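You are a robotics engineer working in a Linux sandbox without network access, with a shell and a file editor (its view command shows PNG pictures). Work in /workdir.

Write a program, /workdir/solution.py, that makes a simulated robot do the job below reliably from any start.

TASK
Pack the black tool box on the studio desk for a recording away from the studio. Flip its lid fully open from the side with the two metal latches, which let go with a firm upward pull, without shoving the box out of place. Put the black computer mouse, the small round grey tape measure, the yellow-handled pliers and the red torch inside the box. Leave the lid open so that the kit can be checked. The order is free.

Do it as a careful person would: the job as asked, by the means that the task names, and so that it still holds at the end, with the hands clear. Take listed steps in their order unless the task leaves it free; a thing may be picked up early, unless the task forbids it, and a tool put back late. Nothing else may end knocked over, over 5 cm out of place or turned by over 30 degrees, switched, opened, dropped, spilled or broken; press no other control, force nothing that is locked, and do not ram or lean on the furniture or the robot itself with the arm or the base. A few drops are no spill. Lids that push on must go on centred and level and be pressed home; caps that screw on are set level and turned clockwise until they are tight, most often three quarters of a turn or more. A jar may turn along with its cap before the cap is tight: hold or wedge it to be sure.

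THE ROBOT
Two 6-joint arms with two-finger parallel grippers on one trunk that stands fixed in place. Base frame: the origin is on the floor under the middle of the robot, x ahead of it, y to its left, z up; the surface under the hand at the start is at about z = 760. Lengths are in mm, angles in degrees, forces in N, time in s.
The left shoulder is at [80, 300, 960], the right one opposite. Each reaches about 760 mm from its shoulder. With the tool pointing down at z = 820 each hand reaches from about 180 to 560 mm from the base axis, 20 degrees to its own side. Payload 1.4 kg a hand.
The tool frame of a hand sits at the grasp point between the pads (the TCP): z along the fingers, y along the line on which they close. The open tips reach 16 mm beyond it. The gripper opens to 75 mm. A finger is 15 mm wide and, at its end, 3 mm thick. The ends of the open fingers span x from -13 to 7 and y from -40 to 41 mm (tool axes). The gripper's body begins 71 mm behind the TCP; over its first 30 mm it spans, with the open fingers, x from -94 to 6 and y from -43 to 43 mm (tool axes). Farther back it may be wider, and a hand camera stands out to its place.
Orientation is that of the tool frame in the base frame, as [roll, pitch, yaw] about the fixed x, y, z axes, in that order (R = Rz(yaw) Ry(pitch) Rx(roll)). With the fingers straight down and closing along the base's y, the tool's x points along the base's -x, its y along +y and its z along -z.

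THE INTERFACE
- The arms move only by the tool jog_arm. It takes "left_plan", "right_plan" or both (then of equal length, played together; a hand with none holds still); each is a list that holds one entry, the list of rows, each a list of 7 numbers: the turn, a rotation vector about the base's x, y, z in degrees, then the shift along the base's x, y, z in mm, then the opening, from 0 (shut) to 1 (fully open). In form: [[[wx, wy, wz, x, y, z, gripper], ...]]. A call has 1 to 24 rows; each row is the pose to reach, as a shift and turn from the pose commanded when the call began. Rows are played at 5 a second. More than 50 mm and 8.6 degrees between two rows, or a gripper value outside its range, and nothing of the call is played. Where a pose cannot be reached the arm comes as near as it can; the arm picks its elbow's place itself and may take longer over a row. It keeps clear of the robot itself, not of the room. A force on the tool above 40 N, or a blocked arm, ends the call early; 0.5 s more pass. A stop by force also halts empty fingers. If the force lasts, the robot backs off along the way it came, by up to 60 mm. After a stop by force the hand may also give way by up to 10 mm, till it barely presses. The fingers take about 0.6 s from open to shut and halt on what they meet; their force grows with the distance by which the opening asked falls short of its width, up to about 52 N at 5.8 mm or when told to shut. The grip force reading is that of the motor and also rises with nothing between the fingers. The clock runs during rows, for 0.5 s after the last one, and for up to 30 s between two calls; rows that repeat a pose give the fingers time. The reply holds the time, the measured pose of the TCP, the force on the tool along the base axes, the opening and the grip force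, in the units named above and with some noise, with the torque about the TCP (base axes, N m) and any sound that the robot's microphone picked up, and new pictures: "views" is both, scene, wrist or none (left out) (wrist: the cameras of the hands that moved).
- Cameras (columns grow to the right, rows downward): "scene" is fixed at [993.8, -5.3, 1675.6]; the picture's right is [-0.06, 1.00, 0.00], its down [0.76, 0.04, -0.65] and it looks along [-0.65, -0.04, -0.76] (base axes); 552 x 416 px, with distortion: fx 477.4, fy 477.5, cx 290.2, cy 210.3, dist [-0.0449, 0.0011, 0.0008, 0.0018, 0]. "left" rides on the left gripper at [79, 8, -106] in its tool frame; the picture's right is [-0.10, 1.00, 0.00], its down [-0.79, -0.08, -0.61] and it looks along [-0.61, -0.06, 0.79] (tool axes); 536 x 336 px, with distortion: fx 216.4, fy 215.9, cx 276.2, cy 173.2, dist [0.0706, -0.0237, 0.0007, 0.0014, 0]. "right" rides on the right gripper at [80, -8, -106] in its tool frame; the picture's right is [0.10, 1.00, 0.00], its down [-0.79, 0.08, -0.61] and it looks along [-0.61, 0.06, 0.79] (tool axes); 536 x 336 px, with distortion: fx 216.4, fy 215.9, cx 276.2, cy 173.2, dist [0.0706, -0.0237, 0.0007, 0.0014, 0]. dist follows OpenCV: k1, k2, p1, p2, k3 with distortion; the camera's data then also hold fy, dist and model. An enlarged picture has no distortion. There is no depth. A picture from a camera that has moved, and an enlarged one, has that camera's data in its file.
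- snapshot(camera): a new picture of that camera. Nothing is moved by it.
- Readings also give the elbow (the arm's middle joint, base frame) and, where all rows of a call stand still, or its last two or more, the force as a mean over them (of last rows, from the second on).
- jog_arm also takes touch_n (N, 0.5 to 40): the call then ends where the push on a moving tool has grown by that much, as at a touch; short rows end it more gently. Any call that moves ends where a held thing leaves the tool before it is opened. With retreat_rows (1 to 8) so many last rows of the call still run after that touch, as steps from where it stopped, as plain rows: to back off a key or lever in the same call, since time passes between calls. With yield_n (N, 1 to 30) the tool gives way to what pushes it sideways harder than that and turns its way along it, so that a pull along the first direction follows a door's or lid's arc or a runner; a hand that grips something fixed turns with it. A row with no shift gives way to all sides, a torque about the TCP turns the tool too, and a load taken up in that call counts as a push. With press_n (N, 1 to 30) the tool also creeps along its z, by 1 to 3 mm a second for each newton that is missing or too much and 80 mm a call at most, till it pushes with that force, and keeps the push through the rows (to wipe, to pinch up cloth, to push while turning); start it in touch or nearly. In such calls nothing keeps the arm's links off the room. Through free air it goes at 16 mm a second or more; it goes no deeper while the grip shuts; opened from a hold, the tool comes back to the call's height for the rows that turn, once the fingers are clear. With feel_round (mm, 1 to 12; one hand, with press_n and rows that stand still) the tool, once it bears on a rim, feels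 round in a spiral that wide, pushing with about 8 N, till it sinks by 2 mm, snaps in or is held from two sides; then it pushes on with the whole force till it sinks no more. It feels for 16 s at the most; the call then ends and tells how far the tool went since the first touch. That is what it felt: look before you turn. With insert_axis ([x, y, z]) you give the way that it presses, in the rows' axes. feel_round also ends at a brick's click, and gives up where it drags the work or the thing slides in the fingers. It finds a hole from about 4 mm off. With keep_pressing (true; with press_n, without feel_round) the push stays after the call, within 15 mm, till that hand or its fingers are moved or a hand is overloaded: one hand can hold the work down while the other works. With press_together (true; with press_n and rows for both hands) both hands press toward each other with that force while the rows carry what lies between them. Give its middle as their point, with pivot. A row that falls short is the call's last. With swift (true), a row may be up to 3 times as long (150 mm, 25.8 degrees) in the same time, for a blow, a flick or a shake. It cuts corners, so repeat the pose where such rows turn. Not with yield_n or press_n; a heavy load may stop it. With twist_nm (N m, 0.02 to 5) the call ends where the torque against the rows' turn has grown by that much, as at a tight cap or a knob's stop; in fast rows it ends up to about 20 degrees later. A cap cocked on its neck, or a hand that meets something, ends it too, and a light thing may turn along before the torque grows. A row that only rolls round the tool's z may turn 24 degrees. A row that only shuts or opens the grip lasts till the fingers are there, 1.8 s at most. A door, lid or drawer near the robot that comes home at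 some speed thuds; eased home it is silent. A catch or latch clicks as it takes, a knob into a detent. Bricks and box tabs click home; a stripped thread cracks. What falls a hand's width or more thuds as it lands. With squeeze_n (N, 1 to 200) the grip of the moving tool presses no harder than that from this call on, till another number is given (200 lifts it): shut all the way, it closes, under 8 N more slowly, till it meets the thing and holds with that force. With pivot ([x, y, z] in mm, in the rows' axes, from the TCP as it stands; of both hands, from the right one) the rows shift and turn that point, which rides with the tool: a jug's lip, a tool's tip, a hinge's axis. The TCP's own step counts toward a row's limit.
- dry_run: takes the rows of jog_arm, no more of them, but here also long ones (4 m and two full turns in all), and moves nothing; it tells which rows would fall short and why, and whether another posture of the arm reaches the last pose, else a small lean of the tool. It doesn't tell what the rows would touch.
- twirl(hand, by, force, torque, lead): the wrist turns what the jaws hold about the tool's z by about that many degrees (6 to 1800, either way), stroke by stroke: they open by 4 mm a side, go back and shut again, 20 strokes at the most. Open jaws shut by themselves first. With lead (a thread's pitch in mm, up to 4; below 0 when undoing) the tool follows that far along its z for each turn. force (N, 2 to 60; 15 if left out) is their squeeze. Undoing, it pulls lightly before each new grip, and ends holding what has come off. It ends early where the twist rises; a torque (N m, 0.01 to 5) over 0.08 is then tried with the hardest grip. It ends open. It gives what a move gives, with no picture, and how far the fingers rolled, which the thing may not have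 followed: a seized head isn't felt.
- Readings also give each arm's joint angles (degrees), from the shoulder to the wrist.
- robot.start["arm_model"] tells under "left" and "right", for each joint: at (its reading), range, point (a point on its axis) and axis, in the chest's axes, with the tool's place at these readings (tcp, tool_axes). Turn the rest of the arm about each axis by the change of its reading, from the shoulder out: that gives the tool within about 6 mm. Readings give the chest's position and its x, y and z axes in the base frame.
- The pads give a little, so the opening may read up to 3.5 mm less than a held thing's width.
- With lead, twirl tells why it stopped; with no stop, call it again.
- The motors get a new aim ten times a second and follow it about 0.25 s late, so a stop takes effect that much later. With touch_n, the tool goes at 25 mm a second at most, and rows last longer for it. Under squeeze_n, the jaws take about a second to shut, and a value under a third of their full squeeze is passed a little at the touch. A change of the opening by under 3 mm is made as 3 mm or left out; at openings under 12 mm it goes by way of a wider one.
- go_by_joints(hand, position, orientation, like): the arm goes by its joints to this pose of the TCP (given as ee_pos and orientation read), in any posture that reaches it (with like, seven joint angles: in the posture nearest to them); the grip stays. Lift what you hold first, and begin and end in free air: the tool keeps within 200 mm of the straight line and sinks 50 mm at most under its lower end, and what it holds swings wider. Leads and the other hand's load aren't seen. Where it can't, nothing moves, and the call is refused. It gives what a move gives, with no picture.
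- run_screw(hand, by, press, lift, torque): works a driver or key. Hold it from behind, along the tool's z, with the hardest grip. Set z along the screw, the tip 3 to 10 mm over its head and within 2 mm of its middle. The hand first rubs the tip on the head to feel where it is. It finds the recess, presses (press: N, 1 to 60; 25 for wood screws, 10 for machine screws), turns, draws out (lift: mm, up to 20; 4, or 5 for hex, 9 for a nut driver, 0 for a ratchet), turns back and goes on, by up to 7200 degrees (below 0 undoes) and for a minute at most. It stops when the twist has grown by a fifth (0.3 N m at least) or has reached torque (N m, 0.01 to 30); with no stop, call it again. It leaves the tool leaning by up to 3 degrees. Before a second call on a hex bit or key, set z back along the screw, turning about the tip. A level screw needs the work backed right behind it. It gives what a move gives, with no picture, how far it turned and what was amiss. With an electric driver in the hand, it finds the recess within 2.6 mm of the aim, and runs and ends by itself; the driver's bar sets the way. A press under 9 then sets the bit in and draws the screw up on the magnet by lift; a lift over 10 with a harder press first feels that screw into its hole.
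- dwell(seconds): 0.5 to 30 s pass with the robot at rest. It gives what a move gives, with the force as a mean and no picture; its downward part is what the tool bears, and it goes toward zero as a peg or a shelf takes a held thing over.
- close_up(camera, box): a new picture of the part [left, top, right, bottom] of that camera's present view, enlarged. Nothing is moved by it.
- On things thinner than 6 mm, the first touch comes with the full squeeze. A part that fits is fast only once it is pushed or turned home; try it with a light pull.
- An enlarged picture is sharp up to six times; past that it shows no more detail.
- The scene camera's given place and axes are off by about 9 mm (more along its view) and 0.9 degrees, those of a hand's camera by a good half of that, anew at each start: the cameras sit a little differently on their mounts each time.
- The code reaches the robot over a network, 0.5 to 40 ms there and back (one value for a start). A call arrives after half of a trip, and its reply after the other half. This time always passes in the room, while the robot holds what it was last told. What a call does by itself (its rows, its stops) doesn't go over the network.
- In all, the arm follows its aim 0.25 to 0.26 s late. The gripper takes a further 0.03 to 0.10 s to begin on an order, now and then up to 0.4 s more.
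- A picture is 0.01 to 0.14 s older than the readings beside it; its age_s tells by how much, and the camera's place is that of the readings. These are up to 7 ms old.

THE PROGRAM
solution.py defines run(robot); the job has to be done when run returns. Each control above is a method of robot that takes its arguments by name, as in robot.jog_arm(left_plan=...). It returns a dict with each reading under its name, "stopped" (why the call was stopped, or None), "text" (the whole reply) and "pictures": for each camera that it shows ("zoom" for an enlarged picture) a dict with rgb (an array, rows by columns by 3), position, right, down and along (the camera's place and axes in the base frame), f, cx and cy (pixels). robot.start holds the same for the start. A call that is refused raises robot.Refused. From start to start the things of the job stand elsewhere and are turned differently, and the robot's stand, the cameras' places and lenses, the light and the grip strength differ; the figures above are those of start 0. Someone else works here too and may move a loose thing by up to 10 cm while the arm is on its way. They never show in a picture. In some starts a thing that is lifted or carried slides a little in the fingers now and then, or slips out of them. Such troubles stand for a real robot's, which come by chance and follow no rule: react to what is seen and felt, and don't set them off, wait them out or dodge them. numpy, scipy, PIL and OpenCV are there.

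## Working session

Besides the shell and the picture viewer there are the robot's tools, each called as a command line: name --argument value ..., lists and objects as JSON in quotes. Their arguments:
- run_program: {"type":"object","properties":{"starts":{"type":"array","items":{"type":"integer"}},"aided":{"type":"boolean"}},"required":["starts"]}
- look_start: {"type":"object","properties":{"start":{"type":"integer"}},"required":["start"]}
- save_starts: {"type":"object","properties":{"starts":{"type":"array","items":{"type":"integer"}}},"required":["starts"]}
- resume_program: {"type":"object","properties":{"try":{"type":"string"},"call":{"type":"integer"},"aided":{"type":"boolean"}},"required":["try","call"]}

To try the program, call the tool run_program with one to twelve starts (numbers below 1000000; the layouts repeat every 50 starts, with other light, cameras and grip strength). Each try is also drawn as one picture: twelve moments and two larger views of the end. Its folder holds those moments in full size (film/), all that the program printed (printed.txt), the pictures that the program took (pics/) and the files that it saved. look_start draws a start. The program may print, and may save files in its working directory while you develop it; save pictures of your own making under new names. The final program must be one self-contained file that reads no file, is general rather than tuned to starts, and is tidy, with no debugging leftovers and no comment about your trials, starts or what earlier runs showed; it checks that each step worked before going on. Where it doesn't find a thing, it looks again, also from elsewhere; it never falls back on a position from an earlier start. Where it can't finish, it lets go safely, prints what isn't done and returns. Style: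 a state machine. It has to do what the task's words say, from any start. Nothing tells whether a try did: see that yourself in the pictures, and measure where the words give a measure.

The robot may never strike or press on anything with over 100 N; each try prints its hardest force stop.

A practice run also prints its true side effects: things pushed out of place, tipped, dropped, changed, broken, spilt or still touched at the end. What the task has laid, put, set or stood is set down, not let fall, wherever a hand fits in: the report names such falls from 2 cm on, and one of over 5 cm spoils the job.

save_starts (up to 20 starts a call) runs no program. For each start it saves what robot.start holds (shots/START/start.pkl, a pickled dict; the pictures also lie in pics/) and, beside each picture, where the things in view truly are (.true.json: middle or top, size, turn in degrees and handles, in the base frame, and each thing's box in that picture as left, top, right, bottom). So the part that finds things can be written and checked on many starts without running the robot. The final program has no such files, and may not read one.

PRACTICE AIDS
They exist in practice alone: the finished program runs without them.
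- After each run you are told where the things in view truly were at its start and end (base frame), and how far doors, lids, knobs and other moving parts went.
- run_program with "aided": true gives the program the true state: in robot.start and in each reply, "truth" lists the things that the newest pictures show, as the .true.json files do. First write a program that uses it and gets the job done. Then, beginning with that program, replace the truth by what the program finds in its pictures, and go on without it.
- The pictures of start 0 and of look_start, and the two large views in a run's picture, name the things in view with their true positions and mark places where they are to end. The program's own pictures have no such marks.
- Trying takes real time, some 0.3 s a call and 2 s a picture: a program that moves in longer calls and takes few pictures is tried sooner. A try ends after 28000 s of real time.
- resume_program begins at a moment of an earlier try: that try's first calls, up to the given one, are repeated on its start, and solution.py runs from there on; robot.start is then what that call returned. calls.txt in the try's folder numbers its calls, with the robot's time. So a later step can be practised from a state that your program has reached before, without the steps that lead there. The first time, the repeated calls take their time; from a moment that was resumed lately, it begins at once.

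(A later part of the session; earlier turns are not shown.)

```bash
cd /workdir; cat dev/p6_job.py
```

```text
# ----------------------------------------------------------------- the job

SURVEY = np.array([[-25, 30, 70, 75, 40, 75], [-40, 10, 95, 65, 35, 110], [-35, -5, 110, 80, 35, 100],
                   [50, 20, 70, 80, -5, 60], [30, 30, 35, 80, 30, 100], [40, -40, 115, 65, 10, 40],
                   [-20, -40, 95, 75, 20, -75], [45, 5, 105, 45, -35, -95], [55, 10, 95, 60, -40, -110],
                   [30, 30, 65, 75, -30, -65]], float)
PARK = np.array([-30, -10, 90, 75, 0, 0], float)
FIXED = [DESK_TOP, CHEST, MAST]
UNSEEN = Solid([700, 0, DESK], [520, 900, 215])
CAMERA, SIGHT = np.array([80.0, 0.0, -106.0]), unit([-0.33, 0.0, 0.94])
LID_WEIGHT, BAR_LOST = 6.0, 14.0
LID_TRIES, THING_TRIES, PATIENCE = 10, 7, 30


def own(side, q):
    """A posture of the right arm, mirrored for the left one."""
    return q * np.array([-SIDES[side], 1, 1, 1, -SIDES[side], -SIDES[side]])


class Job:
    """The state machine: each state is a method that returns the name of the next one."""

    def __init__(self, robot):
        self.robot = robot
        self.arms = {side: Arm(robot, side) for side in SIDES}
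        self.arms["right"].other, self.arms["left"].other = self.arms.values()
        self.things = [Thing(kind) for kind in KINDS]
        self.views, self.bystanders, self.box, self.home, self.reach = [], [], None, None, None
        self.thing, self.move = None, None
        self.latched, self.tries, self.failures = True, 0, 0

    # -- helpers

    def room(self, but=None):
        """What stands still, without the box."""
        return FIXED + self.bystanders + [solid for thing in self.things if thing is not but and not thing.held
                                          for solid in thing.solids()]

    def around(self, arm):
        """Everything that an arm keeps clear of on its way."""
        return self.room() + self.box.solids() + arm.other.solids()

    def go(self, arm, q, margin=35.0):
        if not arm.travel(q, self.around(arm), margin):
            raise Failed("the %s arm met something on its way" % arm.side)

    def park(self, arm):
        self.go(arm, own(arm.side, PARK))

    # -- looking round

    def survey(self):
        """Take pictures all round, calibrate the arms by them, and find the box, the things and what stands near."""
        high, first = FIXED + [UNSEEN], not self.views
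        for arm in self.arms.values() if first else ():
            self.views.append(View(arm.side, self.robot.start))
            tcp = arm.pose[0]
            arm.straight(np.append(tcp[:2], max(tcp[2], DESK + 235)), step=30)
            arm.travel(own(arm.side, PARK), high)
        for arm in self.arms.values():
            for q in SURVEY if first else SURVEY[RANDOM.permutation(len(SURVEY))[:5]] + RANDOM.uniform(-9, 9, (5, 6)) * (1, 0, 0, 0, 1, 1):
                arm.travel(own(arm.side, q), high + arm.other.solids(), 20)
                self.views.append(arm.look())
            arm.travel(own(arm.side, PARK), high + arm.other.solids(), 20)
        matches = calibrate(self.views, {side: arm.calibration for side, arm in self.arms.items()})
        for arm in self.arms.values():
            arm.goal = arm.q
        place, score = BOX_LOOK.locate(self.views, (330, -250), (760, 350), tries=3)[0]
        note("matches", matches, "box", place, round(score, 2))  #D
        if matches < 150 or score < 0.45:
            raise Failed("the box is not clearly seen")
        both = place + np.array([[0, 0, 0], [0, 0, 180]])
        self.box = Box(both[agreement(LATCH_EDGES, "grey", 0.6, self.views, *frames(both)).argmax()])
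        self.home = self.box.place.copy()
        for thing in self.things:
            thing.place, score = thing.kind.look.locate(self.views, *REGION, self.box.solids())[0]
            thing.seen = score > thing.kind.sure + 0.12
            note(thing.kind.name, thing.place, round(score, 2), offset(self, thing))  #D
        for look, count, height, radius in ((BOTTLE_LOOK, 1, 215, 36), (CUP_LOOK, 2, 95, 45)):
            for place, score in look.locate(self.views, (300, -650), (740, 600), self.box.solids() + self.bystanders, tries=16)[:count]:
                if score > 0.33:
                    self.bystanders.append(Solid([*place[:2], DESK], (0, 0, height - 0.6 * radius), radius=radius))
                    note("bystander", height, place[:2], round(score, 2), level=2)  #D
        return "choose"

    def look_at(self, arms, points, distance, screens, earlier):
        """A picture of some points, by the arm that sees them best and from another side than `earlier` views."""
        def score(q):
            tcp, axes, _ = forward(arm.side, q)
            eye = tcp + apply(axes, CAMERA)
            x, y, z = np.moveaxis(unit(points - eye[:, None]) @ axes, -1, 0)
            down, across, ray = abs(np.degrees(np.arctan2(-x, z)) - 17), abs(np.degrees(np.arcsin(y))), unit(middle - eye)
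            value = -(2 * np.maximum(down - 11, 0) + 2 * np.maximum(across - 33, 0) + 0.3 * (down + across)).mean(1)
            value -= 0.1 * abs(np.linalg.norm(middle - eye, axis=1) - distance) + 60 * np.maximum(ray[:, 2] + 0.75, 0)
            value -= 0.04 * np.linalg.norm((q - arm.goal) * Q_WEIGHT, axis=1) + 60 * sum(s.hides(eye, middle) for s in screens)
            value -= sum(60 * np.maximum(0.5 - np.linalg.norm(ray - unit(middle - view.position), axis=1), 0) for view in earlier)
            return value + 2 * room_and_gap(arm.side, q, arm.balls, solids, 40)

        plans, middle = [], points.mean(0)
        for arm in arms:
            arm.opening, solids = OPEN, self.around(arm)
            plans.append((*search(score, Q_LOW + 12, Q_HIGH - 12, 4000, 7), arm))
        q, _, arm = max(plans, key=lambda plan: plan[1])
        self.go(arm, q)
        return arm.look()

    def find_box(self):
        """Look at the box and correct its place and its lid's angle."""
        box, views = self.box, []
        corners = grid((-190, 190), (-95, 95), [125])
        points = np.vstack([pose_of(frame, corners)[0] for frame in (box.frame, box.frame, box.lid_frame(box.angle))])
        screens = [box.block(box.lid_frame(box.angle), (0, 0, 150), (260, 140, 30))] if box.is_open else []
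        for reach in (25, 110, 110):
            for arm in self.arms.values():
                views.append(self.look_at([arm], points, 450, screens, views))
            (_, rival), (state, score) = sorted((box.fit(views, reach, angles) for angles in ((0, 4), (80, 108))), key=lambda fit: fit[1])
            note("box fit", state[:3] - box.place, state[3], score, rival)  #D
            if score > max(0.3, rival + 0.08) and np.linalg.norm(state[:2] - box.place[:2]) < 0.8 * reach:
                box.place, box.angle = state[:3], state[3]
                self.home = self.home if self.tries else box.place.copy()
                return
        raise Failed("the box is not where it was")

    def spot(self, thing, centre, reach, in_box):
        """Look at an area from two sides, then more closely at its likeliest spot; True if the thing is there."""
        level, aim, views = DESK + in_box * Box.FLOOR, centre, []
        screens = self.box.solids() + self.bystanders
        for _ in range(4):
            points = np.append(aim, level + 20) + grid((-1, 1), (-1, 1), [0]) * (reach / 2 if len(views) < 2 else 30)
            views.append(self.look_at(self.arms.values(), points, 280, self.box.solids(), views))
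            if len(views) > 1:
                found = [(*kind.look.locate(views, centre - reach, centre + reach, screens, level, 20,
                                            lambda places: self.box.contains(places) == in_box)[0], kind) for kind in thing.forms]
                place, score, kind = max(found, key=lambda find: find[1] - find[2].sure)
                note("  spot", len(views), in_box, kind.name, place - thing.place, score, truth(self, thing, place))  #D
                if score > kind.sure:
                    thing.kind, thing.place, thing.packed, thing.seen = kind, place, in_box, True
                    return True
                if score < kind.near:
                    break
                aim = place[:2]
        return False

    def find(self):
        """Look for a thing round its last place, then in the box and all over the desk."""
        thing = self.thing
        areas = [(thing.place[:2], 150, False)]
        if self.box.is_open:
            areas.insert(1 - self.box.contains(thing.place), (self.box.place[:2], 200, True))
        wide = grid((310, 580), (-400, -60, 280))
        areas += [(centre, 180, False) for centre in sorted(wide, key=lambda centre: np.linalg.norm(centre - thing.place[:2]))]
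        if not any(self.spot(thing, *area) for area in areas):
            thing.tries += 3
            print("The %s is not to be seen." % thing.kind.name)
        return "choose"

    # -- the lid

    def take_bar(self, lift):
        """Grip the carry bar, and note how the hand then lies in the box's frame."""
        arm = self.arms[lift.side]
        arm.opening = 45.0
        self.go(arm, lift.posture(0, 30))
        arm.settle()
        arm.straight(*lift.poses(self.box.angle), step=6)
        arm.weight, arm.opening, arm.squeeze = -5.0, 0.0, 200
        arm.play([arm.goal] * 5)
        arm.weight = 0.0
        if not BAR_LOST < arm.width < 30:
            raise Failed("the carry bar is not in the hand")
        origin, axes = self.box.frame
        self.box.place[:2] += (arm.miss @ axes[:, 1]) * axes[:2, 1]
        lift.held = (arm.pose[0] - self.box.frame[0]) @ axes, axes.T @ arm.pose[1]
        note("bar", arm.side, arm.width, "miss", arm.miss @ self.box.frame[1])  #D
        return arm

    def leave_bar(self, arm, lift, angle):
        arm.grip(45)
        arm.weight, arm.trim = 0.0, np.zeros(6)
        arm.straight(*lift.poses(angle, 30))

    def has_risen(self, arm, lift, height):
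        return arm.width > BAR_LOST and arm.pose[0][2] > DESK + lift.held[0][2] + height

    def pull_bar(self, arm, lift):
        """Pull the bar up harder and harder, short of lifting the box; True if the lid comes."""
        for arm.weight in (11, 14, 17, 19, 21):
            arm.play([arm.goal] * 2)
            note("  pull", arm.weight, "rise", round(arm.pose[0][2] - DESK - lift.held[0][2]), arm.width, level=1 if arm.weight > 20 else 2)  #D
            if self.has_risen(arm, lift, 18 + 5 * self.tries):
                return True
        return False

    def set_back(self, arm, lift):
        """Lower the bar over the box's own place, which draws the box back there."""
        if arm.width < BAR_LOST:
            return False
        tcp, axes = pose_of(Box(self.home).frame, *lift.held)
        rest = inverse(arm.side, tcp + 5 * UP, axes, nearest=True)
        arm.weight, arm.trim = 2.0, np.zeros(6)
        arm.follow(joint_line(arm.q, rest), 6)
        for _ in range(8):
            if np.linalg.norm(arm.miss[:2]) < 4 or arm.width < BAR_LOST:
                break
            arm.trim = np.clip(arm.trim + 0.6 * (rest - arm.q), -8, 8)
            arm.play([rest] * 2)
        arm.trim = np.zeros(6)
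        arm.play([arm.q] * 2)
        if arm.width > BAR_LOST:
            self.box.place = self.home + np.append((arm.pose[0] - tcp)[:2], rotvec(arm.pose[1] @ axes.T)[2])
        return arm.width > BAR_LOST

    def plan_unlatch(self):
        plans = []
        for (side, arm), style in itertools.product(self.arms.items(), (Flick, Knock)):
            lift = max((Lift(self.box, side, angle, self.room(), style.LEAN) for angle in (18, 8)),
                       key=lambda lift: min(lift.value, 5) + 0.4 * lift.angle)
            if lift.value > -15:
                holder = arm.solids(lift.posture(0)) + arm.solids(lift.posture(lift.angle))
                plans.append((lift, style(self.box, arm.other.side, self.room() + holder)))
        if not plans:
            raise Failed("the carry bar is out of reach")
        return max(plans, key=lambda plan: min(plan[0].value, 0) + 0.2 * plan[0].value + plan[1].value)

    def jolt(self, arm, lift, blow):
        """The stroke, with a tug on the bar; then the holding hand goes with the lid and the other one draws back."""
        helper = arm.other
        first, second, tug, bite = blow.LEVELS[min(self.tries, len(blow.LEVELS) - 1)]
        helper.follow(joint_line(helper.goal, blow.posture(-blow.RUN_UP, bite)), 12)
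        helper.settle()
        pulls = [arm.order(arm.goal, arm.weight * UP + tug * self.box.lid_frame(45)[1][:, 2]),
                 arm.order(lift.posture(lift.angle), self.box.lid_load(lift.angle))]
        jog({arm: pulls, helper: [helper.order(blow.posture(run, bite)) for run in (first, second)]}, swift=True)
        watch(self, "blow", first, second, tug, bite, "width", arm.width)  #D
        if second > 0:
            helper.straight(forward(helper.side, helper.goal)[0] - 60 * self.box.frame[1][:, 1], step=20)
        else:
            helper.follow(joint_line(helper.goal, blow.posture(-blow.RUN_UP)), 25)

    def unlatch(self):
        """One try: one hand pulls on the carry bar, and where that is not enough the other one jolts the box."""
        lift, blow = self.plan_unlatch()
        note("lift", lift.side, lift.angle, lift.choice, round(lift.value), type(blow).__name__, blow.choice, round(blow.value), "give", blow.stroke(blow.choice)[2])  #D
        helper = self.arms[blow.side]
        self.park(helper.other)
        helper.opening = 0.0
        self.go(helper, blow.posture(10 - blow.RUN_UP, -15), 25)
        arm = self.take_bar(lift)
        free = self.pull_bar(arm, lift)
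        watch(self, "pulled", free)  #D
        if not free and arm.width > BAR_LOST:
            self.jolt(arm, lift, blow)
            free = self.has_risen(arm, lift, 1.2 * lift.angle)
            watch(self, "drawn back", free, round(arm.pose[0][2] - DESK - lift.held[0][2]))  #D
        self.tries += 1
        self.set_back(arm, lift)
        self.leave_bar(arm, lift, 0)
        watch(self, "set back", self.box.place - self.home)  #D
        self.find_box()
        self.latched = not free and self.box.angle < 1.5
        return "choose"

    def plan_lid(self):
        room = self.room()
        plans = [(Lift(self.box, side, 103, room + arm.other.solids(own(arm.other.side, PARK))), None) for side, arm in self.arms.items()]
        for angle in (20, 14, 9):
            if max(lift.value for lift, _ in plans) > 6:
                break
            for side, arm in self.arms.items():
                lift = Lift(self.box, side, angle, room)
                if lift.value > -10:
                    holder = arm.solids(lift.posture(0)) + arm.solids(lift.posture(angle))
                    push = Push(self.box, arm.other.side, angle, room, holder)
                    lift.value = min(lift.value, push.value + 6)
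                    plans.append((lift, push))
        return max(plans, key=lambda plan: plan[0].value)

    def swing_lid(self, arm, lift, start, end):
        angles = np.linspace(start, end, int((end - start) / 3.5) + 2)[1:]
        jog({arm: [arm.order(lift.posture(angle), self.box.lid_load(angle)) for angle in angles]})

    def open_lid(self):
        """Raise the lid by its bar; where that hand cannot take it all the way, the other one pushes it over."""
        lift, push = self.plan_lid()
        note("lift", lift.side, lift.angle, lift.choice, round(lift.value), push and (push.choice, round(push.value)))  #D
        helper = self.arms[lift.side].other
        self.park(helper)
        if push:
            self.park(helper.other)
            helper.opening = 0.0
            self.go(helper, push.posture(push.first, 70))
            helper.settle()
        arm = self.take_bar(lift)
        arm.squeeze = 20
        first = min(lift.angle, 20)
        self.swing_lid(arm, lift, 2, first)
        watch(self, "lifted", arm.width, arm.miss @ self.box.frame[1], round(arm.pose[0][2] - DESK - lift.held[0][2]))  #D
        if not self.has_risen(arm, lift, 0.8 * first):
            self.set_back(arm, lift)
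            self.leave_bar(arm, lift, 0)
            self.latched = True
            raise Failed("the lid does not come up")
        self.swing_lid(arm, lift, first, lift.angle)
        if push:
            helper.straight(*push.poses(push.first), step=10)
            helper.weight = LID_WEIGHT / 3
            helper.play(push.posture(np.linspace(push.first, push.wedge, 4)))
            watch(self, "under", helper.miss @ self.box.frame[1])  #D
        self.leave_bar(arm, lift, lift.angle)
        self.box.angle = lift.angle if push else Box.WIDE_OPEN
        self.park(arm)
        watch(self, "left")  #D
        if push:
            helper.play(push.posture(np.arange(push.wedge, push.LAST, 2.5)))
            watch(self, "pushed", helper.miss @ self.box.frame[1])  #D
            helper.weight, helper.opening = 0.0, OPEN
            helper.straight(*push.poses(push.LAST, 50))
            self.box.angle = Box.WIDE_OPEN
            self.park(helper)
        self.find_box()
        watch(self, "end")  #D
        if not self.box.is_open:
            raise Failed("the lid did not stay open")
        return "choose"

    # -- the things

    def plan_move(self, thing):
        """The next move for a thing and its worth: into the box, or first to a spot from which that goes better."""
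        opened, room = Box(self.box.place, Box.WIDE_OPEN), self.room(thing)
        self.reach = self.reach or {side: Reach(opened, side, FIXED + self.bystanders) for side in SIDES}
        packed = [solid for other in self.things if other.packed and other is not thing for solid in other.solids()]

        def packings(anywhere):
            return [Packing(thing, side, room, opened, self.reach[side], packed, anywhere) for side in SIDES]

        plans = [(packing.value, packing) for packing in packings(False)]
        direct = max(value for value, _ in plans)
        for packing, side in itertools.product(packings(True) if direct < 8 else (), SIDES):
            if packing.value > direct + 8:
                staging = Staging(thing, side, room + opened.solids(), packing)
                plans.append((packing.value + min(staging.value - 10, 0) - 8, staging))
                if not self.box.is_open and staging.value < 10:
                    staging = Staging(thing, side, room + self.box.solids(), packing, early=True)
                    plans.append((packing.value + min(staging.value - 10, 0) - 11, staging))
        return max(plans, key=lambda plan: plan[0])[::-1]

    def choose(self):
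        """Pick the next step. A thing that is better taken while the lid is shut is moved aside first."""
        left = [thing for thing in self.things if not thing.packed and thing.tries < THING_TRIES]
        if not self.box.is_open:
            left = [thing for thing in left if not thing.waits]
            if not left:
                return "finish" if self.latched and self.tries >= LID_TRIES else "unlatch" if self.latched else "open_lid"
        if not left:
            return "finish"
        thing = self.thing = min(left, key=lambda thing: thing.tries)
        if not thing.seen:
            return "find"
        self.move, value = self.plan_move(thing)
        note(thing.kind.name, type(self.move).__name__, self.move.side, self.move.choice, value, "fall", self.move.choice is not None and self.move.target(self.move.choice)[2])  #D
        if not self.box.is_open and not self.move.early:
            thing.waits = True
        elif value > -8 - 12 * thing.tries:
            return "pick"
        else:
            thing.tries += 1
        return "choose"

    def pick(self):
        """Hover over the thing, make sure that it still lies there, and take it."""
        move, thing = self.move, self.thing
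        kind, arm, hover = move.kind, self.arms[move.side], move.choice[4]
        self.park(arm.other)
        arm.opening = OPEN
        self.go(arm, inverse(arm.side, *backed(*move.hold(), hover), nearest=True))
        arm.settle(3)
        views = [arm.look()]
        place, score = kind.look.adjust(views, thing.place)
        rival = kind.look.locate(views, thing.place[:2] - 110, thing.place[:2] + 110, self.box.solids(), tries=12)[0]
        note("  hover", place - thing.place, score, "rival", rival[0] - place, rival[1], truth(self, thing, place))  #D
        thing.seen, thing.tries = False, thing.tries + 1
        if score < kind.near or rival[1] > score + 0.08:
            return "find"
        thing.place, arm.opening = place, kind.opening
        arm.straight(*backed(*move.hold(), 30), step=15)
        arm.settle()
        if not arm.straight(*move.hold(), step=8) or np.linalg.norm(arm.miss) > 9:
            raise Failed("the fingers met something over the " + kind.name)
        note("  down", arm.miss @ arm.pose[1], level=2)  #D
        arm.weight, arm.opening, arm.squeeze = -3.0 * (kind is PLIERS), 0.0, 30
        arm.play([arm.goal] * 7)
        note("  grip", arm.width, arm.miss @ arm.pose[1])  #D
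        if not kind.fits(arm.width):
            raise Failed("the %s is not in the hand" % kind.name)
        arm.weight, arm.load, thing.held = kind.weight, np.c_[move.load(move.choice), kind.balls[:, 3]], True
        self.carry(arm, backed(*move.hold(), hover), 10)
        note("  up", arm.width, truth(self, thing), level=2)  #D
        return "put"

    def carry(self, arm, pose, step, slack=15.0):
        """A straight move with the thing in the hand; where it is held up, the hand goes back."""
        start = forward(arm.side, arm.goal)[:2]
        done = arm.straight(*pose, step=step)
        if not self.thing.kind.fits(arm.width):
            raise Failed("the %s has slipped" % self.thing.kind.name)
        if not done or np.linalg.norm(arm.miss) > slack:
            note("  held up", arm.miss, truth(self, self.thing))  #D
            arm.straight(*start)
            raise Failed("the %s met something" % self.thing.kind.name)

    def let_go(self, arm):
        """Open the fingers a little, and note where that leaves the thing."""
        thing = self.thing
        origin, axes = pose_of(arm.pose, *relative(self.move.grip(self.move.choice)))
        thing.place, thing.held = np.append(origin[:2], np.degrees(np.arctan2(axes[1, 0], axes[0, 0]))), False
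        arm.weight, arm.load, arm.opening = 0.0, np.zeros((0, 4)), min(arm.width + 13, OPEN)
        arm.play([arm.goal] * 4)

    def set_down(self, arm, way):
        """Carry the thing to the last pose of a way, go down it to the first, let go and come back."""
        self.go(arm, inverse(arm.side, *way[-1], nearest=True))
        note("  over", arm.width, truth(self, self.thing))  #D
        for pose in way[:0:-1]:
            self.carry(arm, pose, 12, 15 if pose is not way[1] else 30)
            arm.settle(2.5 if np.linalg.norm(arm.miss) < 8 else np.inf)
        self.carry(arm, backed(*way[0], 0, -3), 6, 45)
        note("  set", arm.width, arm.miss, truth(self, self.thing))  #D
        self.let_go(arm)
        arm.straight(*way[1], step=8)
        arm.straight(*way[-1], step=20)
        note("  left", truth(self, self.thing, self.thing.place))  #D

    def put(self):
        """Set the thing down in the box, or on its spot on the desk."""
        move = self.move
        self.set_down(self.arms[move.side], [backed(*move.target(move.choice)[:2], *step) for step in move.WAY_OUT])
        self.thing.tries -= 1
        self.thing.packed, self.thing.waits = isinstance(move, Packing), True
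        return "check"

    def check(self):
        """See that the thing lies where it was put. What was let go deep in the box is there unless it shows outside."""
        thing = self.thing
        if not self.spot(thing, thing.place[:2], 70, thing.packed) and thing.packed:
            self.spot(thing, self.box.place[:2], 200, True) or self.spot(thing, self.box.place[:2], 330, False)
        return "choose"

    # -- failures and the end

    def lower(self, arm):
        """With no way left to a better spot, lower what the hand holds till it stands, and let go."""
        for _ in range(30):
            if not arm.straight(forward(arm.side, arm.goal)[0] - 15 * UP) or arm.miss[2] > 12:
                break
        self.let_go(arm)

    def empty(self, arm):
        """Take a held thing back to where it lay, and draw the fingers off whatever they touch."""
        if len(arm.load):
            arm.play([arm.goal] * 3)
            if not self.thing.kind.fits(arm.width):
                note("  slipped at", arm.pose[0], arm.width, truth(self, self.thing, self.thing.place))  #D
                self.let_go(arm)
            elif self.failures > PATIENCE:
                self.lower(arm)
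            else:
                self.set_down(arm, [backed(*self.move.hold(), back) for back in (0, 22, self.move.choice[4])])
        if arm.opening < OPEN:
            arm.weight, arm.trim = 0.0, np.zeros(6)
            arm.grip(arm.width + 13)
            arm.straight(*backed(*arm.pose, 35))
            arm.opening = OPEN

    def recover(self):
        """After a failed step: empty the hands, and see how the box stands."""
        for arm in self.arms.values():
            self.empty(arm)
        if self.failures > PATIENCE:
            return "finish"
        if not self.box:
            return "survey"
        self.find_box()
        return "choose"

    def finish(self):
        """Take a last look at the lid, and get the hands clear."""
        if self.box and self.failures <= PATIENCE:
            was_open = self.box.is_open
            self.find_box()
            if was_open and not self.box.is_open:
                raise Failed("the lid has fallen")
        for arm in self.arms.values() if self.box else ():
            self.park(arm)
        return "done"

    def report(self):
        undone = ["the %s is not in the box" % thing.kind.name for thing in self.things if not thing.packed]
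        undone += [] if self.box and self.box.is_open else ["the lid is not open"]
        print("Not done: %s." % "; ".join(undone) if undone else "The kit is in the box and the lid is open.")


def run(robot):
    job, state = Job(robot), "survey"
    job, state = resumed(job, state)  #D
    while state != "done" and job.failures < PATIENCE + 4:
        checkpoint(job, state)  #D
        try:
            state = getattr(job, state)()
        except (Failed, robot.Refused) as problem:
            print("%s: %s" % (state, problem))
            job.failures, state = job.failures + 1, "recover"
            if job.failures > DEV_PATIENCE: break  #D
    checkpoint(job, state)  #D
    job.report()
```

```bash
cd /workdir; cat dev/p3_arm.py; cat dev/tail_log.py; cat dev/build.sh; cat dev/mkck.py
```

```text
# -------------------------------------------------------------------- arms

class Failed(Exception):
    """A step did not work; the state machine decides what follows."""


def jog(orders, **options):
    """Play equally long lists of poses on one or both arms; False after a stop."""
    arms = list(orders)
    rows, last = [], [arm.aim for arm in arms]
    for poses in zip(*orders.values()):
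        steps = [(new[0] - old[0], rotvec(new[1] @ old[1].T)) for new, old in zip(poses, last)]
        size = max(max(np.linalg.norm(shift) / 49, np.linalg.norm(swing) / 8.45) for shift, swing in steps)
        shares = [3 / max(size, 3)] if options.get("swift") else np.linspace(0, 1, int(size) + 2)[1:]
        rows += [[(old[0] + shift * t, rotmat(swing * t) @ old[1]) for old, (shift, swing) in zip(last, steps)] for t in shares]
        last = rows[-1]
    if len(arms) == 1 and arms[0].squeeze:
        options["squeeze_n"] = arms[0].squeeze
    for i in range(0, len(rows), 24):
        parts = dict(zip(arms, zip(*rows[i:i + 24])))
        plans = {arm.side + "_plan": [np.round([[*rotvec(axes @ arm.aim[1].T), *(tcp - arm.aim[0]), arm.opening / OPEN]
                                                for tcp, axes in part], 4).tolist()] for arm, part in parts.items()}
        reply = arms[0].robot.jog_arm(**plans, **options)
        for arm in (arms[0], arms[0].other):
            arm.reply, arm.aim = reply, parts[arm][-1] if arm in parts else arm.aim
            if reply["stopped"]:
                arm.aim, arm.goal, arm.trim = reading_pose(reply, arm.side), arm.q, np.zeros(6)
        if reply["stopped"]:
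            return False
    return True


class Arm:
    """One arm, moved in true joint angles: the readings plus the calibration."""

    FRICTION = np.array([0.12, 0.3, 0.25, 0.22, 0.27, 0.25])
    STIFFNESS = np.array([90.0, 90.0, 90.0, 12.0, 12.0, 12.0])
    WRIST_LEAD = 7.5

    def __init__(self, robot, side):
        self.robot, self.side, self.other = robot, side, None
        self.reply = robot.start
        self.calibration = Calibration()
        self.aim = reading_pose(self.reply, side)
        self.goal = self.q
        self.heading, self.trim = np.zeros(6), np.zeros(6)
        self.opening, self.squeeze = OPEN, None
        self.load, self.weight = np.zeros((0, 4)), 0.0

    @property
    def q(self):
        return inverse(self.side, *reading_pose(self.reply, self.side), nearest=True) + self.calibration.values[:6]

    @property
    def pose(self):
        return forward(self.side, self.q)[:2]

    @property
    def miss(self):
        return self.pose[0] - forward(self.side, self.goal)[0]

    @property
    def width(self):
        return self.reply[self.side + "_gripper_width"]

    @property
    def balls(self):
        return np.vstack([hand_balls(max(self.opening, self.width)), self.load])

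    def give(self, q, force, torque=(0, 0, 0)):
        """Degrees by which the order must lead each joint for the TCP to exert a force and a torque."""
        tcp, axes, _ = forward(self.side, q + np.vstack([np.zeros(6), np.degrees(0.001) * np.eye(6)]))
        effort = (tcp[1:] - tcp[0]) @ force + 1000 * np.radians(rotvec(axes[1:] @ axes[0].T)) @ torque
        lead = np.degrees(effort / self.STIFFNESS)
        return lead * self.WRIST_LEAD / max(*abs(lead[3:]), self.WRIST_LEAD)

    def order(self, q, *effort):
        """The pose to ask for to get to a posture, ahead of friction and load."""
        self.heading = np.clip(self.heading + (q - self.goal) / 0.15, -1, 1)
        self.goal = q
        lead = self.trim + self.FRICTION * self.heading + self.give(q, *(effort or [self.weight * UP]))
        return forward(self.side, np.clip(q + lead - self.calibration.values[:6], Q_LOW - 1.5, Q_HIGH + 1.5))[:2]

    def play(self, postures, **options):
        return jog({self: [self.order(q) for q in postures]}, **options)

    def follow(self, line, step, **options):
        """Move along a dense line of postures, by about `step` mm a row."""
        tcp = forward(self.side, line)[0]
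        length = np.maximum(np.linalg.norm(np.diff(tcp, axis=0), axis=1), 5.2 * np.linalg.norm(np.diff(line, axis=0), axis=1))
        run = np.r_[0, np.cumsum(length / np.broadcast_to(step, len(line))[1:] + 1e-9)]
        stops = np.linspace(0, run[-1], int(run[-1]) + 2)[1:]
        return self.play(np.stack([np.interp(stops, run, column) for column in line.T], 1), **options)

    def straight(self, tcp, axes=None, step=10.0, **options):
        start, start_axes, _ = forward(self.side, self.goal)
        t = np.linspace(0, 1, 25)[:, None]
        swing = np.zeros(3) if axes is None else rotvec(axes @ start_axes.T)
        line = inverse(self.side, start + (tcp - start) * t, rotmat(swing * t) @ start_axes, nearest=True)
        return self.follow(np.clip(line, Q_LOW - 1, Q_HIGH + 1), step, **options)

    def settle(self, tolerance=1.5):
        """In free air, work off what sag and friction leave between the goal and the readings."""
        for _ in range(4):
            if np.linalg.norm(self.miss) < tolerance:
                break
            error = self.goal - self.q
            heading = np.where(abs(error) > 0.12, np.sign(error), self.heading)
            self.trim = np.clip(self.trim + np.where(heading * self.heading > 0, 0.8, 0.4) * error, -5, 5)
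            self.heading = heading
            self.play([self.goal])

    def grip(self, opening, squeeze=None):
        self.opening, self.squeeze = float(np.clip(opening, 0, OPEN)), squeeze or self.squeeze
        jog({self: [self.aim] * 3})

    def look(self):
        view = View(self.side, {**self.reply, "pictures": self.robot.snapshot(camera=self.side)["pictures"]})
        view.position, view.axes = self.calibration.camera(view, self.calibration.values)
        return view

    def solids(self, q=None):
        """The arm as an obstacle to the other one."""
        hand = np.vstack([[(-5, 0, -5, 34), (-25, 0, -40, 52), (-44, 0, -95, 62), (65, 0, -113, 42)], self.load])
        return [Balls(*arm_balls(self.side, self.q if q is None else q, hand))]

    def route(self, goal, solids, margin=35.0):
        """A line of postures round the solids, closer to them only near a tight start or goal."""
        start, balls = self.goal, self.balls
        ends = np.array([start, goal])
        tight = clearance(self.side, ends, balls, solids) - 2

        def is_free(q):
            away = np.linalg.norm((q[:, None] - ends) * Q_WEIGHT, axis=-1)
            needed = np.minimum(wanted, (tight + 0.03 * wanted * np.maximum(away - 2, 0)).min(1))
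            return (clearance(self.side, q, balls, solids) > needed) & (joint_room(q) > min(0, joint_room(ends).min() - 1))

        for wanted in (margin, margin / 2, margin / 5):
            path = find_path(start, goal, is_free)
            if path:
                return np.vstack([joint_line(a, b, 0.5) for a, b in zip(path, path[1:])])
        raise Failed("no free path for the %s arm" % self.side)

    def travel(self, goal, solids, margin=35.0):
        line = self.route(goal, solids, margin)
        self.trim = np.zeros(6)
        return self.follow(line, np.clip(clearance(self.side, line, self.balls, solids) * 0.8, 8, 40))


# ---- dev only
import pickle, time, traceback, io, base64, zlib
np.set_printoptions(precision=1, suppress=True, linewidth=220)
VERBOSE = 1; DEV_PATIENCE = 8
class Logged:
    def __init__(s, r): s.r = r; s.start = r.start; s.Refused = r.Refused; s.log = []; s.T = {t['name']: t for t in r.start.get('truth', [])}; s.n = 0; s.watch = False; s.marks = []; s.ck = []; s.aided = 'truth' in r.start; s.T0 = dict(s.T)
    def __getattr__(s, name):
        def f(**kw):
            if s.watch and name == 'jog_arm': kw = dict(kw, views='scene')
            r = getattr(s.r, name)(**kw); s.n += 1
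            s.log.append((name, kw, {k: ({c: p for c, p in v.items() if c != 'scene'} if k == 'pictures' else v) for k, v in dict(r).items()}))
            s.T.update({t['name']: t for t in r.get('truth', [])})
            if r.get('stopped'): print('  call', s.n, 'STOP', r['stopped'])
            for l in r.get('text', '').split('\n'):
                if 'sound' in l or 'hear' in l: print('  call', s.n, l)
            return r
        return f
    def save(s): pickle.dump((dict(s.start), s.log), open('log.pkl', 'wb')); pickle.dump(s.ck, open('ckpt.pkl', 'wb'))
def note(*a, level=1):
    if level <= VERBOSE: print(*[round(float(x), 2) if isinstance(x, (float, np.floating)) or isinstance(x, np.ndarray) and x.ndim == 0 else x for x in a])
def watch(job, *a):
    R = job.robot
    if not R.aided: return note(R.n, *a)
    R.snapshot(camera='scene'); L, T, T0 = R.T['tool box lid'], R.T['tool box'], R.T0['tool box']
    note(R.n, *a, '| lid', L['now'], 'z', int(L['pivot'][2]) - 884, int(L['handles'][0][2]) - 890, 'box', ((np.array(T['centre']) - T0['centre']) @ job.box.frame[1])[:2], T['yaw'] - T0['yaw'])
TRUE = {'mouse': ('computer mouse', 90), 'tape measure': ('tape measure', 0), 'torch': ('torch', 0), 'pliers': ('pliers', 0)}
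def truth(job, thing, place=None):
    R = job.robot
    if not R.aided: return ''
    name, turn = TRUE[thing.kind.name]; R.T.pop(name, None)
    for cam in ('scene', job.move.side if job.move else 'right'):
        if name not in R.T: R.snapshot(camera=cam)
    if name not in R.T: return 'unseen'
    T = R.T[name]; p = np.array([*T['centre'][:2], T['yaw'] + turn])
    return 'true z %s tilt %s %s' % (np.array(T['foot_top_z']) - 760, T['tilt'], '' if place is None else wrap(p - place))
def offset(job, thing):
    name, turn = TRUE[thing.kind.name]; T = job.robot.T.get(name)
    return wrap(np.array([*T['centre'][:2], T['yaw'] + turn]) - thing.place) if T else ''
def _named(name): return globals()[name]
class _P(pickle.Pickler):
    def persistent_id(s, o):
        if isinstance(o, Logged): return 'robot'
        if isinstance(o, Kind): return 'kind:' + o.name
        if isinstance(o, View): return 'view'
        if o is DESK_TOP: return 'class:DESK_TOP'
        if isinstance(o, dict) and 'left_ee_pos' in o: return 'reply'
        if isinstance(o, type) and globals().get(o.__name__) is o and o.__module__ == Job.__module__: return 'class:' + o.__name__
def checkpoint(job, state):
    if job.robot.log and job.robot.log[-1][0] != 'jog_arm': job.robot.dwell(seconds=0.5)
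    f = io.BytesIO(); _P(f, 2).dump((job, state, job.robot.T0)); job.robot.ck.append((job.robot.n, state, f.getvalue(), (job.robot.log[-1][2] if job.robot.log else job.robot.start)['t'])); job.robot.save()
    note('==', job.robot.n, state, 't', round(job.arms['left'].reply.get('t', 0)), level=2 if state in ('choose', 'put', 'check', 'pick') else 1)
def resumed(job, state):
    R = job.robot
    if 'STATES' not in globals() or R.start['t'] == 0: return job, state
    _, STATE, CALL = min(STATES, key=lambda s: abs(s[0] - R.start['t']))
    R.base = CALL
    class U(pickle.Unpickler):
        def persistent_load(s, p): return R if p == 'robot' else R.start if p == 'reply' else None if p == 'view' else globals()[p[6:]] if p.startswith('class:') else [k for k in ALL_KINDS if k.name == p[5:]][0]
    old, state, R.T0 = U(io.BytesIO(zlib.decompress(base64.b85decode(STATE)))).load(); R.n = CALL; R.T = {**R.T0, **R.T}
    for side, arm in old.arms.items(): arm.__dict__ = {**job.arms[side].__dict__, **arm.__dict__}
    for a in old.things: a.__dict__ = {**job.things[0].__dict__, 'seen': True, 'forms': [t for t in job.things if t.kind.name == a.kind.name][0].forms, **a.__dict__}
    old.things.sort(key=lambda t: [k.name for k in KINDS].index(t.kind.name))
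    for k, v in globals().get('FIX', {}).get(CALL, {}).items(): [t for t in old.things if t.kind.name == k][0].place = np.array(v, float)
    old.__dict__ = {**job.__dict__, **old.__dict__}; old.views = []
    old.__dict__.update(globals().get('SET', {}))
    if old.home is None: old.home = old.box.place.copy()
    return old, globals().get('BEGIN', 'choose' if state == 'done' else state)
ALL_KINDS = [v for v in globals().values() if isinstance(v, Kind)] + KINDS
_run = run
def run(robot):
    robot = Logged(robot)
    try: _run(robot)
    except Exception: traceback.print_exc()
    finally: robot.save()
#!/bin/sh
# usage: build.sh [dev tails...]
cd /workdir/dev; cat p1_kin.py p2_eye.py p2b_cal.py p2c_find.py p3_arm.py p4_box.py $(ls p5_*.py 2>/dev/null) p6_job.py "$@" > ../solution.py
# usage: mkck.py RUN | RUN:INDEX ... -> dev/state.py ; prints the calls to resume from
import sys,pickle,zlib,base64
out=[]
for a in sys.argv[1:]:
    run,*i=a.split(':'); ck=pickle.load(open('/workdir/runs/'+run+'/ckpt.pkl','rb'))
    if not i: print(run,[(i,c[0],c[1]) for i,c in enumerate(ck)]); continue
    n,s,b,*t=ck[int(i[0])]; t=t[0] if t else pickle.load(open('/workdir/runs/'+run+'/log.pkl','rb'))[1][n-1][2]['t']
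    out.append((t,base64.b85encode(zlib.compress(b)).decode(),n)); print('resume',run,'call',n,s,t)
if out: open('/workdir/dev/state.py','w').write('\nSTATES=%r\n'%out)
```

```bash
cd /workdir; cat dev/p1_kin.py
```

```text
import copy
import functools
import itertools

import cv2
import numpy as np
from scipy.spatial.transform import Rotation

DESK = 760.0
OPEN = 75.0
UP = np.array([0.0, 0.0, 1.0])
SIDES = {"left": 1.0, "right": -1.0}
RANDOM = np.random.default_rng(1)


# ---------------------------------------------------------------- geometry

def unit(v):
    v = np.asarray(v, float)
    return v / np.maximum(np.linalg.norm(v, axis=-1, keepdims=True), 1e-9)


def turn(axis, degrees):
    """Rotation matrix (or a stack of them) about an axis."""
    vectors = np.multiply.outer(np.asarray(degrees, float), unit(axis))
    return Rotation.from_rotvec(vectors.reshape(-1, 3), degrees=True).as_matrix().reshape(vectors.shape[:-1] + (3, 3))


def rotvec(matrix):
    return Rotation.from_matrix(matrix).as_rotvec(degrees=True)


def rotmat(vector):
    return Rotation.from_rotvec(vector, degrees=True).as_matrix()


def wrap(degrees, period=360.0):
    return (degrees + period / 2) % period - period / 2


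def about(axis, degrees):
    """Rotation matrices about the x (0), y (1) or z (2) axis."""
    angle = np.radians(np.asarray(degrees, float))
    i, j = (axis + 1) % 3, (axis + 2) % 3
    matrix = np.zeros(angle.shape + (3, 3))
    matrix[..., axis, axis] = 1
    matrix[..., i, i] = matrix[..., j, j] = np.cos(angle)
    matrix[..., j, i], matrix[..., i, j] = np.sin(angle), -np.sin(angle)
    return matrix


def apply(matrix, vector):
    return (matrix @ np.asarray(vector, float)[..., None])[..., 0]


def tool_axes(yaw, tilt=0.0, lean=0.0):
    """Fingers down with the camera behind them, seen along `yaw`; `tilt` swings
    the fingers forward about the closing line, `lean` swings them sideways."""
    return about(2, yaw) @ about(0, lean) @ about(1, 180.0 - np.asarray(tilt))


def grid(*axes):
    return np.stack(np.meshgrid(*axes, indexing="ij"), -1).reshape(-1, len(axes)).astype(float)


def pose_of(frame, point, axes=np.eye(3)):
    """A point and axes given in a frame (origin, axes), in the base frame."""
    return frame[0] + apply(frame[1], point), frame[1] @ axes


def relative(frame):
    """The base frame as seen from a frame."""
    return -frame[0] @ frame[1], frame[1].T


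def climb(score, points, spread, rounds=6, keep=8, children=200, low=-np.inf, high=np.inf):
    """Best point and score of a random search that narrows round the best of `points`."""
    values = score(points)
    for i in range(rounds):
        best = np.argsort(-values)[:keep]
        noise = RANDOM.normal(size=(children, points.shape[1]))
        noise *= (RANDOM.uniform(size=noise.shape) < 0.7) * np.multiply(spread, 0.15 ** (i / rounds))
        new = np.clip(points[RANDOM.choice(best, children)] + noise, low, high)
        points, values = np.vstack([points[best], new]), np.append(values[best], score(new))
    return points[values.argmax()], values.max()


def polish(score, points, spread, rounds=4, children=30, low=-np.inf, high=np.inf):
    """Let each of several points climb to its own nearest peak; returns them and their scores."""
    for i in range(rounds):
        noise = RANDOM.normal(size=(len(points), children, points.shape[1])) * np.multiply(spread, 0.15 ** (i / rounds))
        noise *= (RANDOM.uniform(size=noise.shape) < 0.7) * (np.arange(children) > 0)[:, None]
        trials = np.clip(points[:, None] + noise, low, high)
        values = score(trials.reshape(-1, points.shape[1])).reshape(len(points), children)
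        points = trials[np.arange(len(points)), values.argmax(1)]
    return points, values.max(1)


def peaks(points, values, apart, count):
    """Indices of the best points that lie apart from each other."""
    found, left = [], np.argsort(-values)
    while len(left) and len(found) < count:
        found.append(left[0])
        left = left[np.linalg.norm(points[left] - points[left[0]], axis=1) > apart]
    return found


def search(score, low, high, count=2000, rounds=6):
    """Best point and score between two corners."""
    low, high = np.array(low, float), np.array(high, float)
    points = RANDOM.uniform(low, high, (count, len(low)))
    return climb(score, points, 0.12 * (high - low), rounds, max(count // 200, 8), max(count // 6, 200), low, high)


# -------------------------------------------------------------- kinematics
# Joints: base yaw, shoulder, elbow, wrist pitch, wrist yaw, roll (degrees).

Q_LOW = np.array([-120.0, -88.0, 2.0, -88.0, -88.0, -118.0])
Q_HIGH = np.array([120.0, 118.0, 175.0, 88.0, 88.0, 118.0])
SHOULDER, UPPER_ARM, FOREARM, WRIST, HAND, CRANK = 20.0, 264.0, 252.2, 74.0, 166.3, 44.0
FOREARM_BEND = np.arctan2(60.0, 245.0)


def arm_base(side):
    return np.array([60.0, 300.0 * SIDES[side], 960.0])


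def forward(side, q):
    """TCP, tool axes and the points (shoulder, elbow, forearm root, wrist, wrist centre, wrist motor)."""
    yaw, shoulder, elbow, pitch, swing, roll = np.moveaxis(np.radians(q), -1, 0)[..., None]
    out = np.concatenate([np.cos(yaw), np.sin(yaw), 0 * yaw], -1)
    across = np.cross(UP, out)

    def along(angle):
        return np.sin(angle) * out + np.cos(angle) * UP

    slope = shoulder + elbow + pitch
    p_shoulder = arm_base(side) + SHOULDER * out
    p_elbow = p_shoulder + UPPER_ARM * along(shoulder)
    p_wrist = p_elbow + FOREARM * along(shoulder + elbow - FOREARM_BEND)
    p_centre = p_wrist + WRIST * along(slope)
    z = np.cos(swing) * along(slope) + np.sin(swing) * across
    x0 = along(slope + np.pi / 2)
    x = np.cos(roll) * x0 + np.sin(roll) * np.cross(z, x0)
    p_root = p_elbow + 60 * along(shoulder + elbow - np.pi / 2)
    points = np.stack([p_shoulder, p_elbow, p_root, p_wrist, p_centre, p_centre - 84 * x0], -2)
    return p_centre + HAND * z + CRANK * x, np.stack([x, np.cross(z, x), z], -1), points


def inverse(side, p, axes, nearest=False):
    """Joint angles for a tool pose (or a stack of them); out of reach they are NaN, or the nearest."""
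    x, z = axes[..., 0], axes[..., 2]
    w = p - HAND * z - CRANK * x - arm_base(side)
    x, z = np.broadcast_to(x, w.shape), np.broadcast_to(z, w.shape)
    yaw = np.arctan2(w[..., 1], w[..., 0])
    out = np.stack([np.cos(yaw), np.sin(yaw), 0 * yaw], -1)
    swing = np.arcsin(np.clip((z * np.cross(UP, out)).sum(-1), -1, 1))
    slope = np.arctan2((z * out).sum(-1), z[..., 2]) % (2 * np.pi)
    r = (w * out).sum(-1) - WRIST * np.sin(slope) - SHOULDER
    h = w[..., 2] - WRIST * np.cos(slope)
    cosine = (r * r + h * h - UPPER_ARM ** 2 - FOREARM ** 2) / (2 * UPPER_ARM * FOREARM)
    bend = np.arccos(np.clip(cosine, -1, 1) if nearest else np.where(abs(cosine) <= 1, cosine, np.nan))
    shoulder = np.arctan2(r, h) - np.arctan2(FOREARM * np.sin(bend), UPPER_ARM + FOREARM * np.cos(bend))
    elbow = bend + FOREARM_BEND
    x0 = np.cos(slope)[..., None] * out - np.sin(slope)[..., None] * UP
    roll = np.arctan2((x * np.cross(z, x0)).sum(-1), (x * x0).sum(-1))
    return np.degrees(np.stack([yaw, shoulder, elbow, slope - shoulder - elbow, swing, roll], -1))


def joint_room(q):
    """Degrees left to the nearest joint limit or to the stretched elbow."""
    room = np.minimum(q - Q_LOW, Q_HIGH - q).min(-1)
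    return np.nan_to_num(np.minimum(room, (q[..., 2] - 25.0) / 2), nan=-99.0)


# -------------------------------------------------------------- collisions

class Solid:
    """A box with rounded edges; with zero half sizes also a capsule or a ball."""

    def __init__(self, centre, half=(0, 0, 0), axes=np.eye(3), radius=0.0):
        self.centre, self.half = np.asarray(centre, float), np.asarray(half, float)
        self.axes, self.radius = axes, radius

    def distance(self, points):
        d = abs((points - self.centre) @ self.axes) - self.half
        outside = np.maximum(d, 0)
        return np.sqrt((outside * outside).sum(-1)) + np.minimum(d.max(-1), 0) - self.radius

    def hides(self, eye, points):
        start, ray = (eye - self.centre) @ self.axes, (points - eye) @ self.axes + 1e-9
        a, b = (-self.half - self.radius - start) / ray, (self.half + self.radius - start) / ray
        return np.maximum(np.minimum(a, b).max(-1), 0) < np.minimum(np.maximum(a, b).min(-1), 1)


class Balls:
    """Several balls as one obstacle."""

    def __init__(self, centres, radii):
        self.centres, self.radii = centres, radii

    def distance(self, points):
        squares = (points * points).sum(-1)[..., None] - 2 * points @ self.centres.T + (self.centres ** 2).sum(-1)
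        return (np.sqrt(np.maximum(squares, 0)) - self.radii).min(-1)


DESK_TOP = Solid([700, 0, DESK - 100], [1500, 1500, 100])
CHEST = Solid([50, 0, 835], [128, 445, 40])
MAST = Solid([0, 0, 1300], [0, 0, 450], radius=40)


def hand_balls(opening):
    """Balls (x, y, z, radius) in the tool frame that cover fingers, body and camera."""
    finger = [(2, 12, 4), (-6, 12, 4), (1, -2, 5), (-16, -2, 5), (-1, -20, 7), (-30, -20, 7),
              (-3, -42, 10), (-27, -42, 10), (-51, -42, 10), (-6, -68, 13), (-44, -68, 13), (-82, -68, 13)]
    balls = [(x, s * (opening / 2 + r - 2), z, r) for x, z, r in finger for s in (-1, 1)]
    balls += [(x, y, -86, 18) for x in (-12, -76) for y in (-27, 0, 27)]
    balls += [(-44, 0, -120, 33), (2, 0, -126, 9), (26, 0, -123, 9), (52, 0, -120, 9), (84, 0, -113, 22)]
    return np.array(balls, float)


ARM_MIX = np.array([(1 - t, t, 0, 0, 0, 0) for t in (0.4, 0.6, 0.8, 1.0)]
                   + [(0, 0, 1 - t, t, 0, 0) for t in np.linspace(0, 1, 8)]
                   + [(0, 0, 0, 0.5, 0.5, 0), (0, 0, 0, 0, 1, 0), (0, 0, 0, 0, 0.45, 0.55), (0, 0, 0, 0, 0, 1)])
ARM_RADII = np.array([40] * 4 + [36] * 7 + [42, 36, 35, 39, 39], float)


def arm_balls(side, q, hand):
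    """Centres (..., n, 3) and radii (n) of balls over the whole arm; `hand` are those in the tool frame."""
    tcp, axes, points = forward(side, q)
    centres = [tcp[..., None, :] + hand[:, :3] @ np.swapaxes(axes, -1, -2), ARM_MIX @ points]
    return np.concatenate(centres, -2), np.concatenate([hand[:, 3], ARM_RADII])


def gap(centres, radii, solids):
    return np.min([(solid.distance(centres) - radii).min(-1) for solid in solids], 0)


def clearance(side, q, hand, solids):
    """Smallest gap in mm between the arm and the solids, for each posture."""
    return np.where(np.isnan(q).any(-1), -99.0, gap(*arm_balls(side, np.nan_to_num(q), hand), solids))


def straddle(point, axes, opening, floor):
    """How far back along the fingers the TCP must stay from a point for their tips to clear a floor."""
    tips = hand_balls(opening)[:8]
    lowest = (axes[..., 2, :] @ tips[:, :3].T - tips[:, 3]).min(-1)
    return np.maximum(floor - lowest - point[..., 2], 0) / np.maximum(-axes[..., 2, 2], 0.1)


Q_WEIGHT = np.array([1.0, 1.0, 0.8, 0.6, 0.5, 0.3])


def joint_line(a, b, step=2.0):
    count = int(np.linalg.norm((b - a) * Q_WEIGHT) / step) + 1
    return a + (b - a) * np.linspace(0, 1, count + 1)[:, None]


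def find_path(start, goal, is_free, rounds=1200):
    """Corners of a free path in joint space (two random trees, then short cuts), or None."""
    def passable(a, b):
        return is_free(joint_line(a, b)).all()

    if passable(start, goal):
        return [start, goal]
    trees = [([start], [None]), ([goal], [None])]

    def grow(tree, target):
        nodes, parents = tree
        near = int(np.argmin(np.linalg.norm((np.array(nodes) - target) * Q_WEIGHT, axis=1)))
        line = joint_line(nodes[near], target)
        free = np.append(is_free(line), False)
        reach = int(np.argmin(free)) - 1
        if reach > 0:
            nodes.append(line[reach] if reach == len(line) - 1 else line[(reach + 1) * 2 // 3])
            parents.append(near)
        return reach > 0, reach == len(line) - 1

    def branch(tree):
        nodes, parents = tree
        index, out = len(nodes) - 1, []
        while index is not None:
            out.append(nodes[index])
            index = parents[index]
        return out

    for i in range(rounds):
        middle = start + (goal - start) * RANDOM.uniform()
        spread = np.array([15, 25, 25, 30, 20, 20]) * (0.5 + min(i / 150, 1.5))
        target = np.clip(middle + RANDOM.normal(size=6) * spread, Q_LOW + 5, Q_HIGH - 5)
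        first, second = trees[i % 2], trees[1 - i % 2]
        if grow(first, target)[0] and grow(second, first[0][-1])[1]:
            break
    else:
        return None
    path = branch(trees[0])[::-1] + branch(trees[1])[1:]
    for _ in range(40):
        i, j = sorted(RANDOM.choice(len(path) - 1, 2))
        a = path[i] + (path[i + 1] - path[i]) * RANDOM.uniform()
        b = path[j] + (path[j + 1] - path[j]) * RANDOM.uniform()
        if i < j and passable(a, b):
            path = path[:i + 1] + [a, b] + path[j + 1:]
    return path
```

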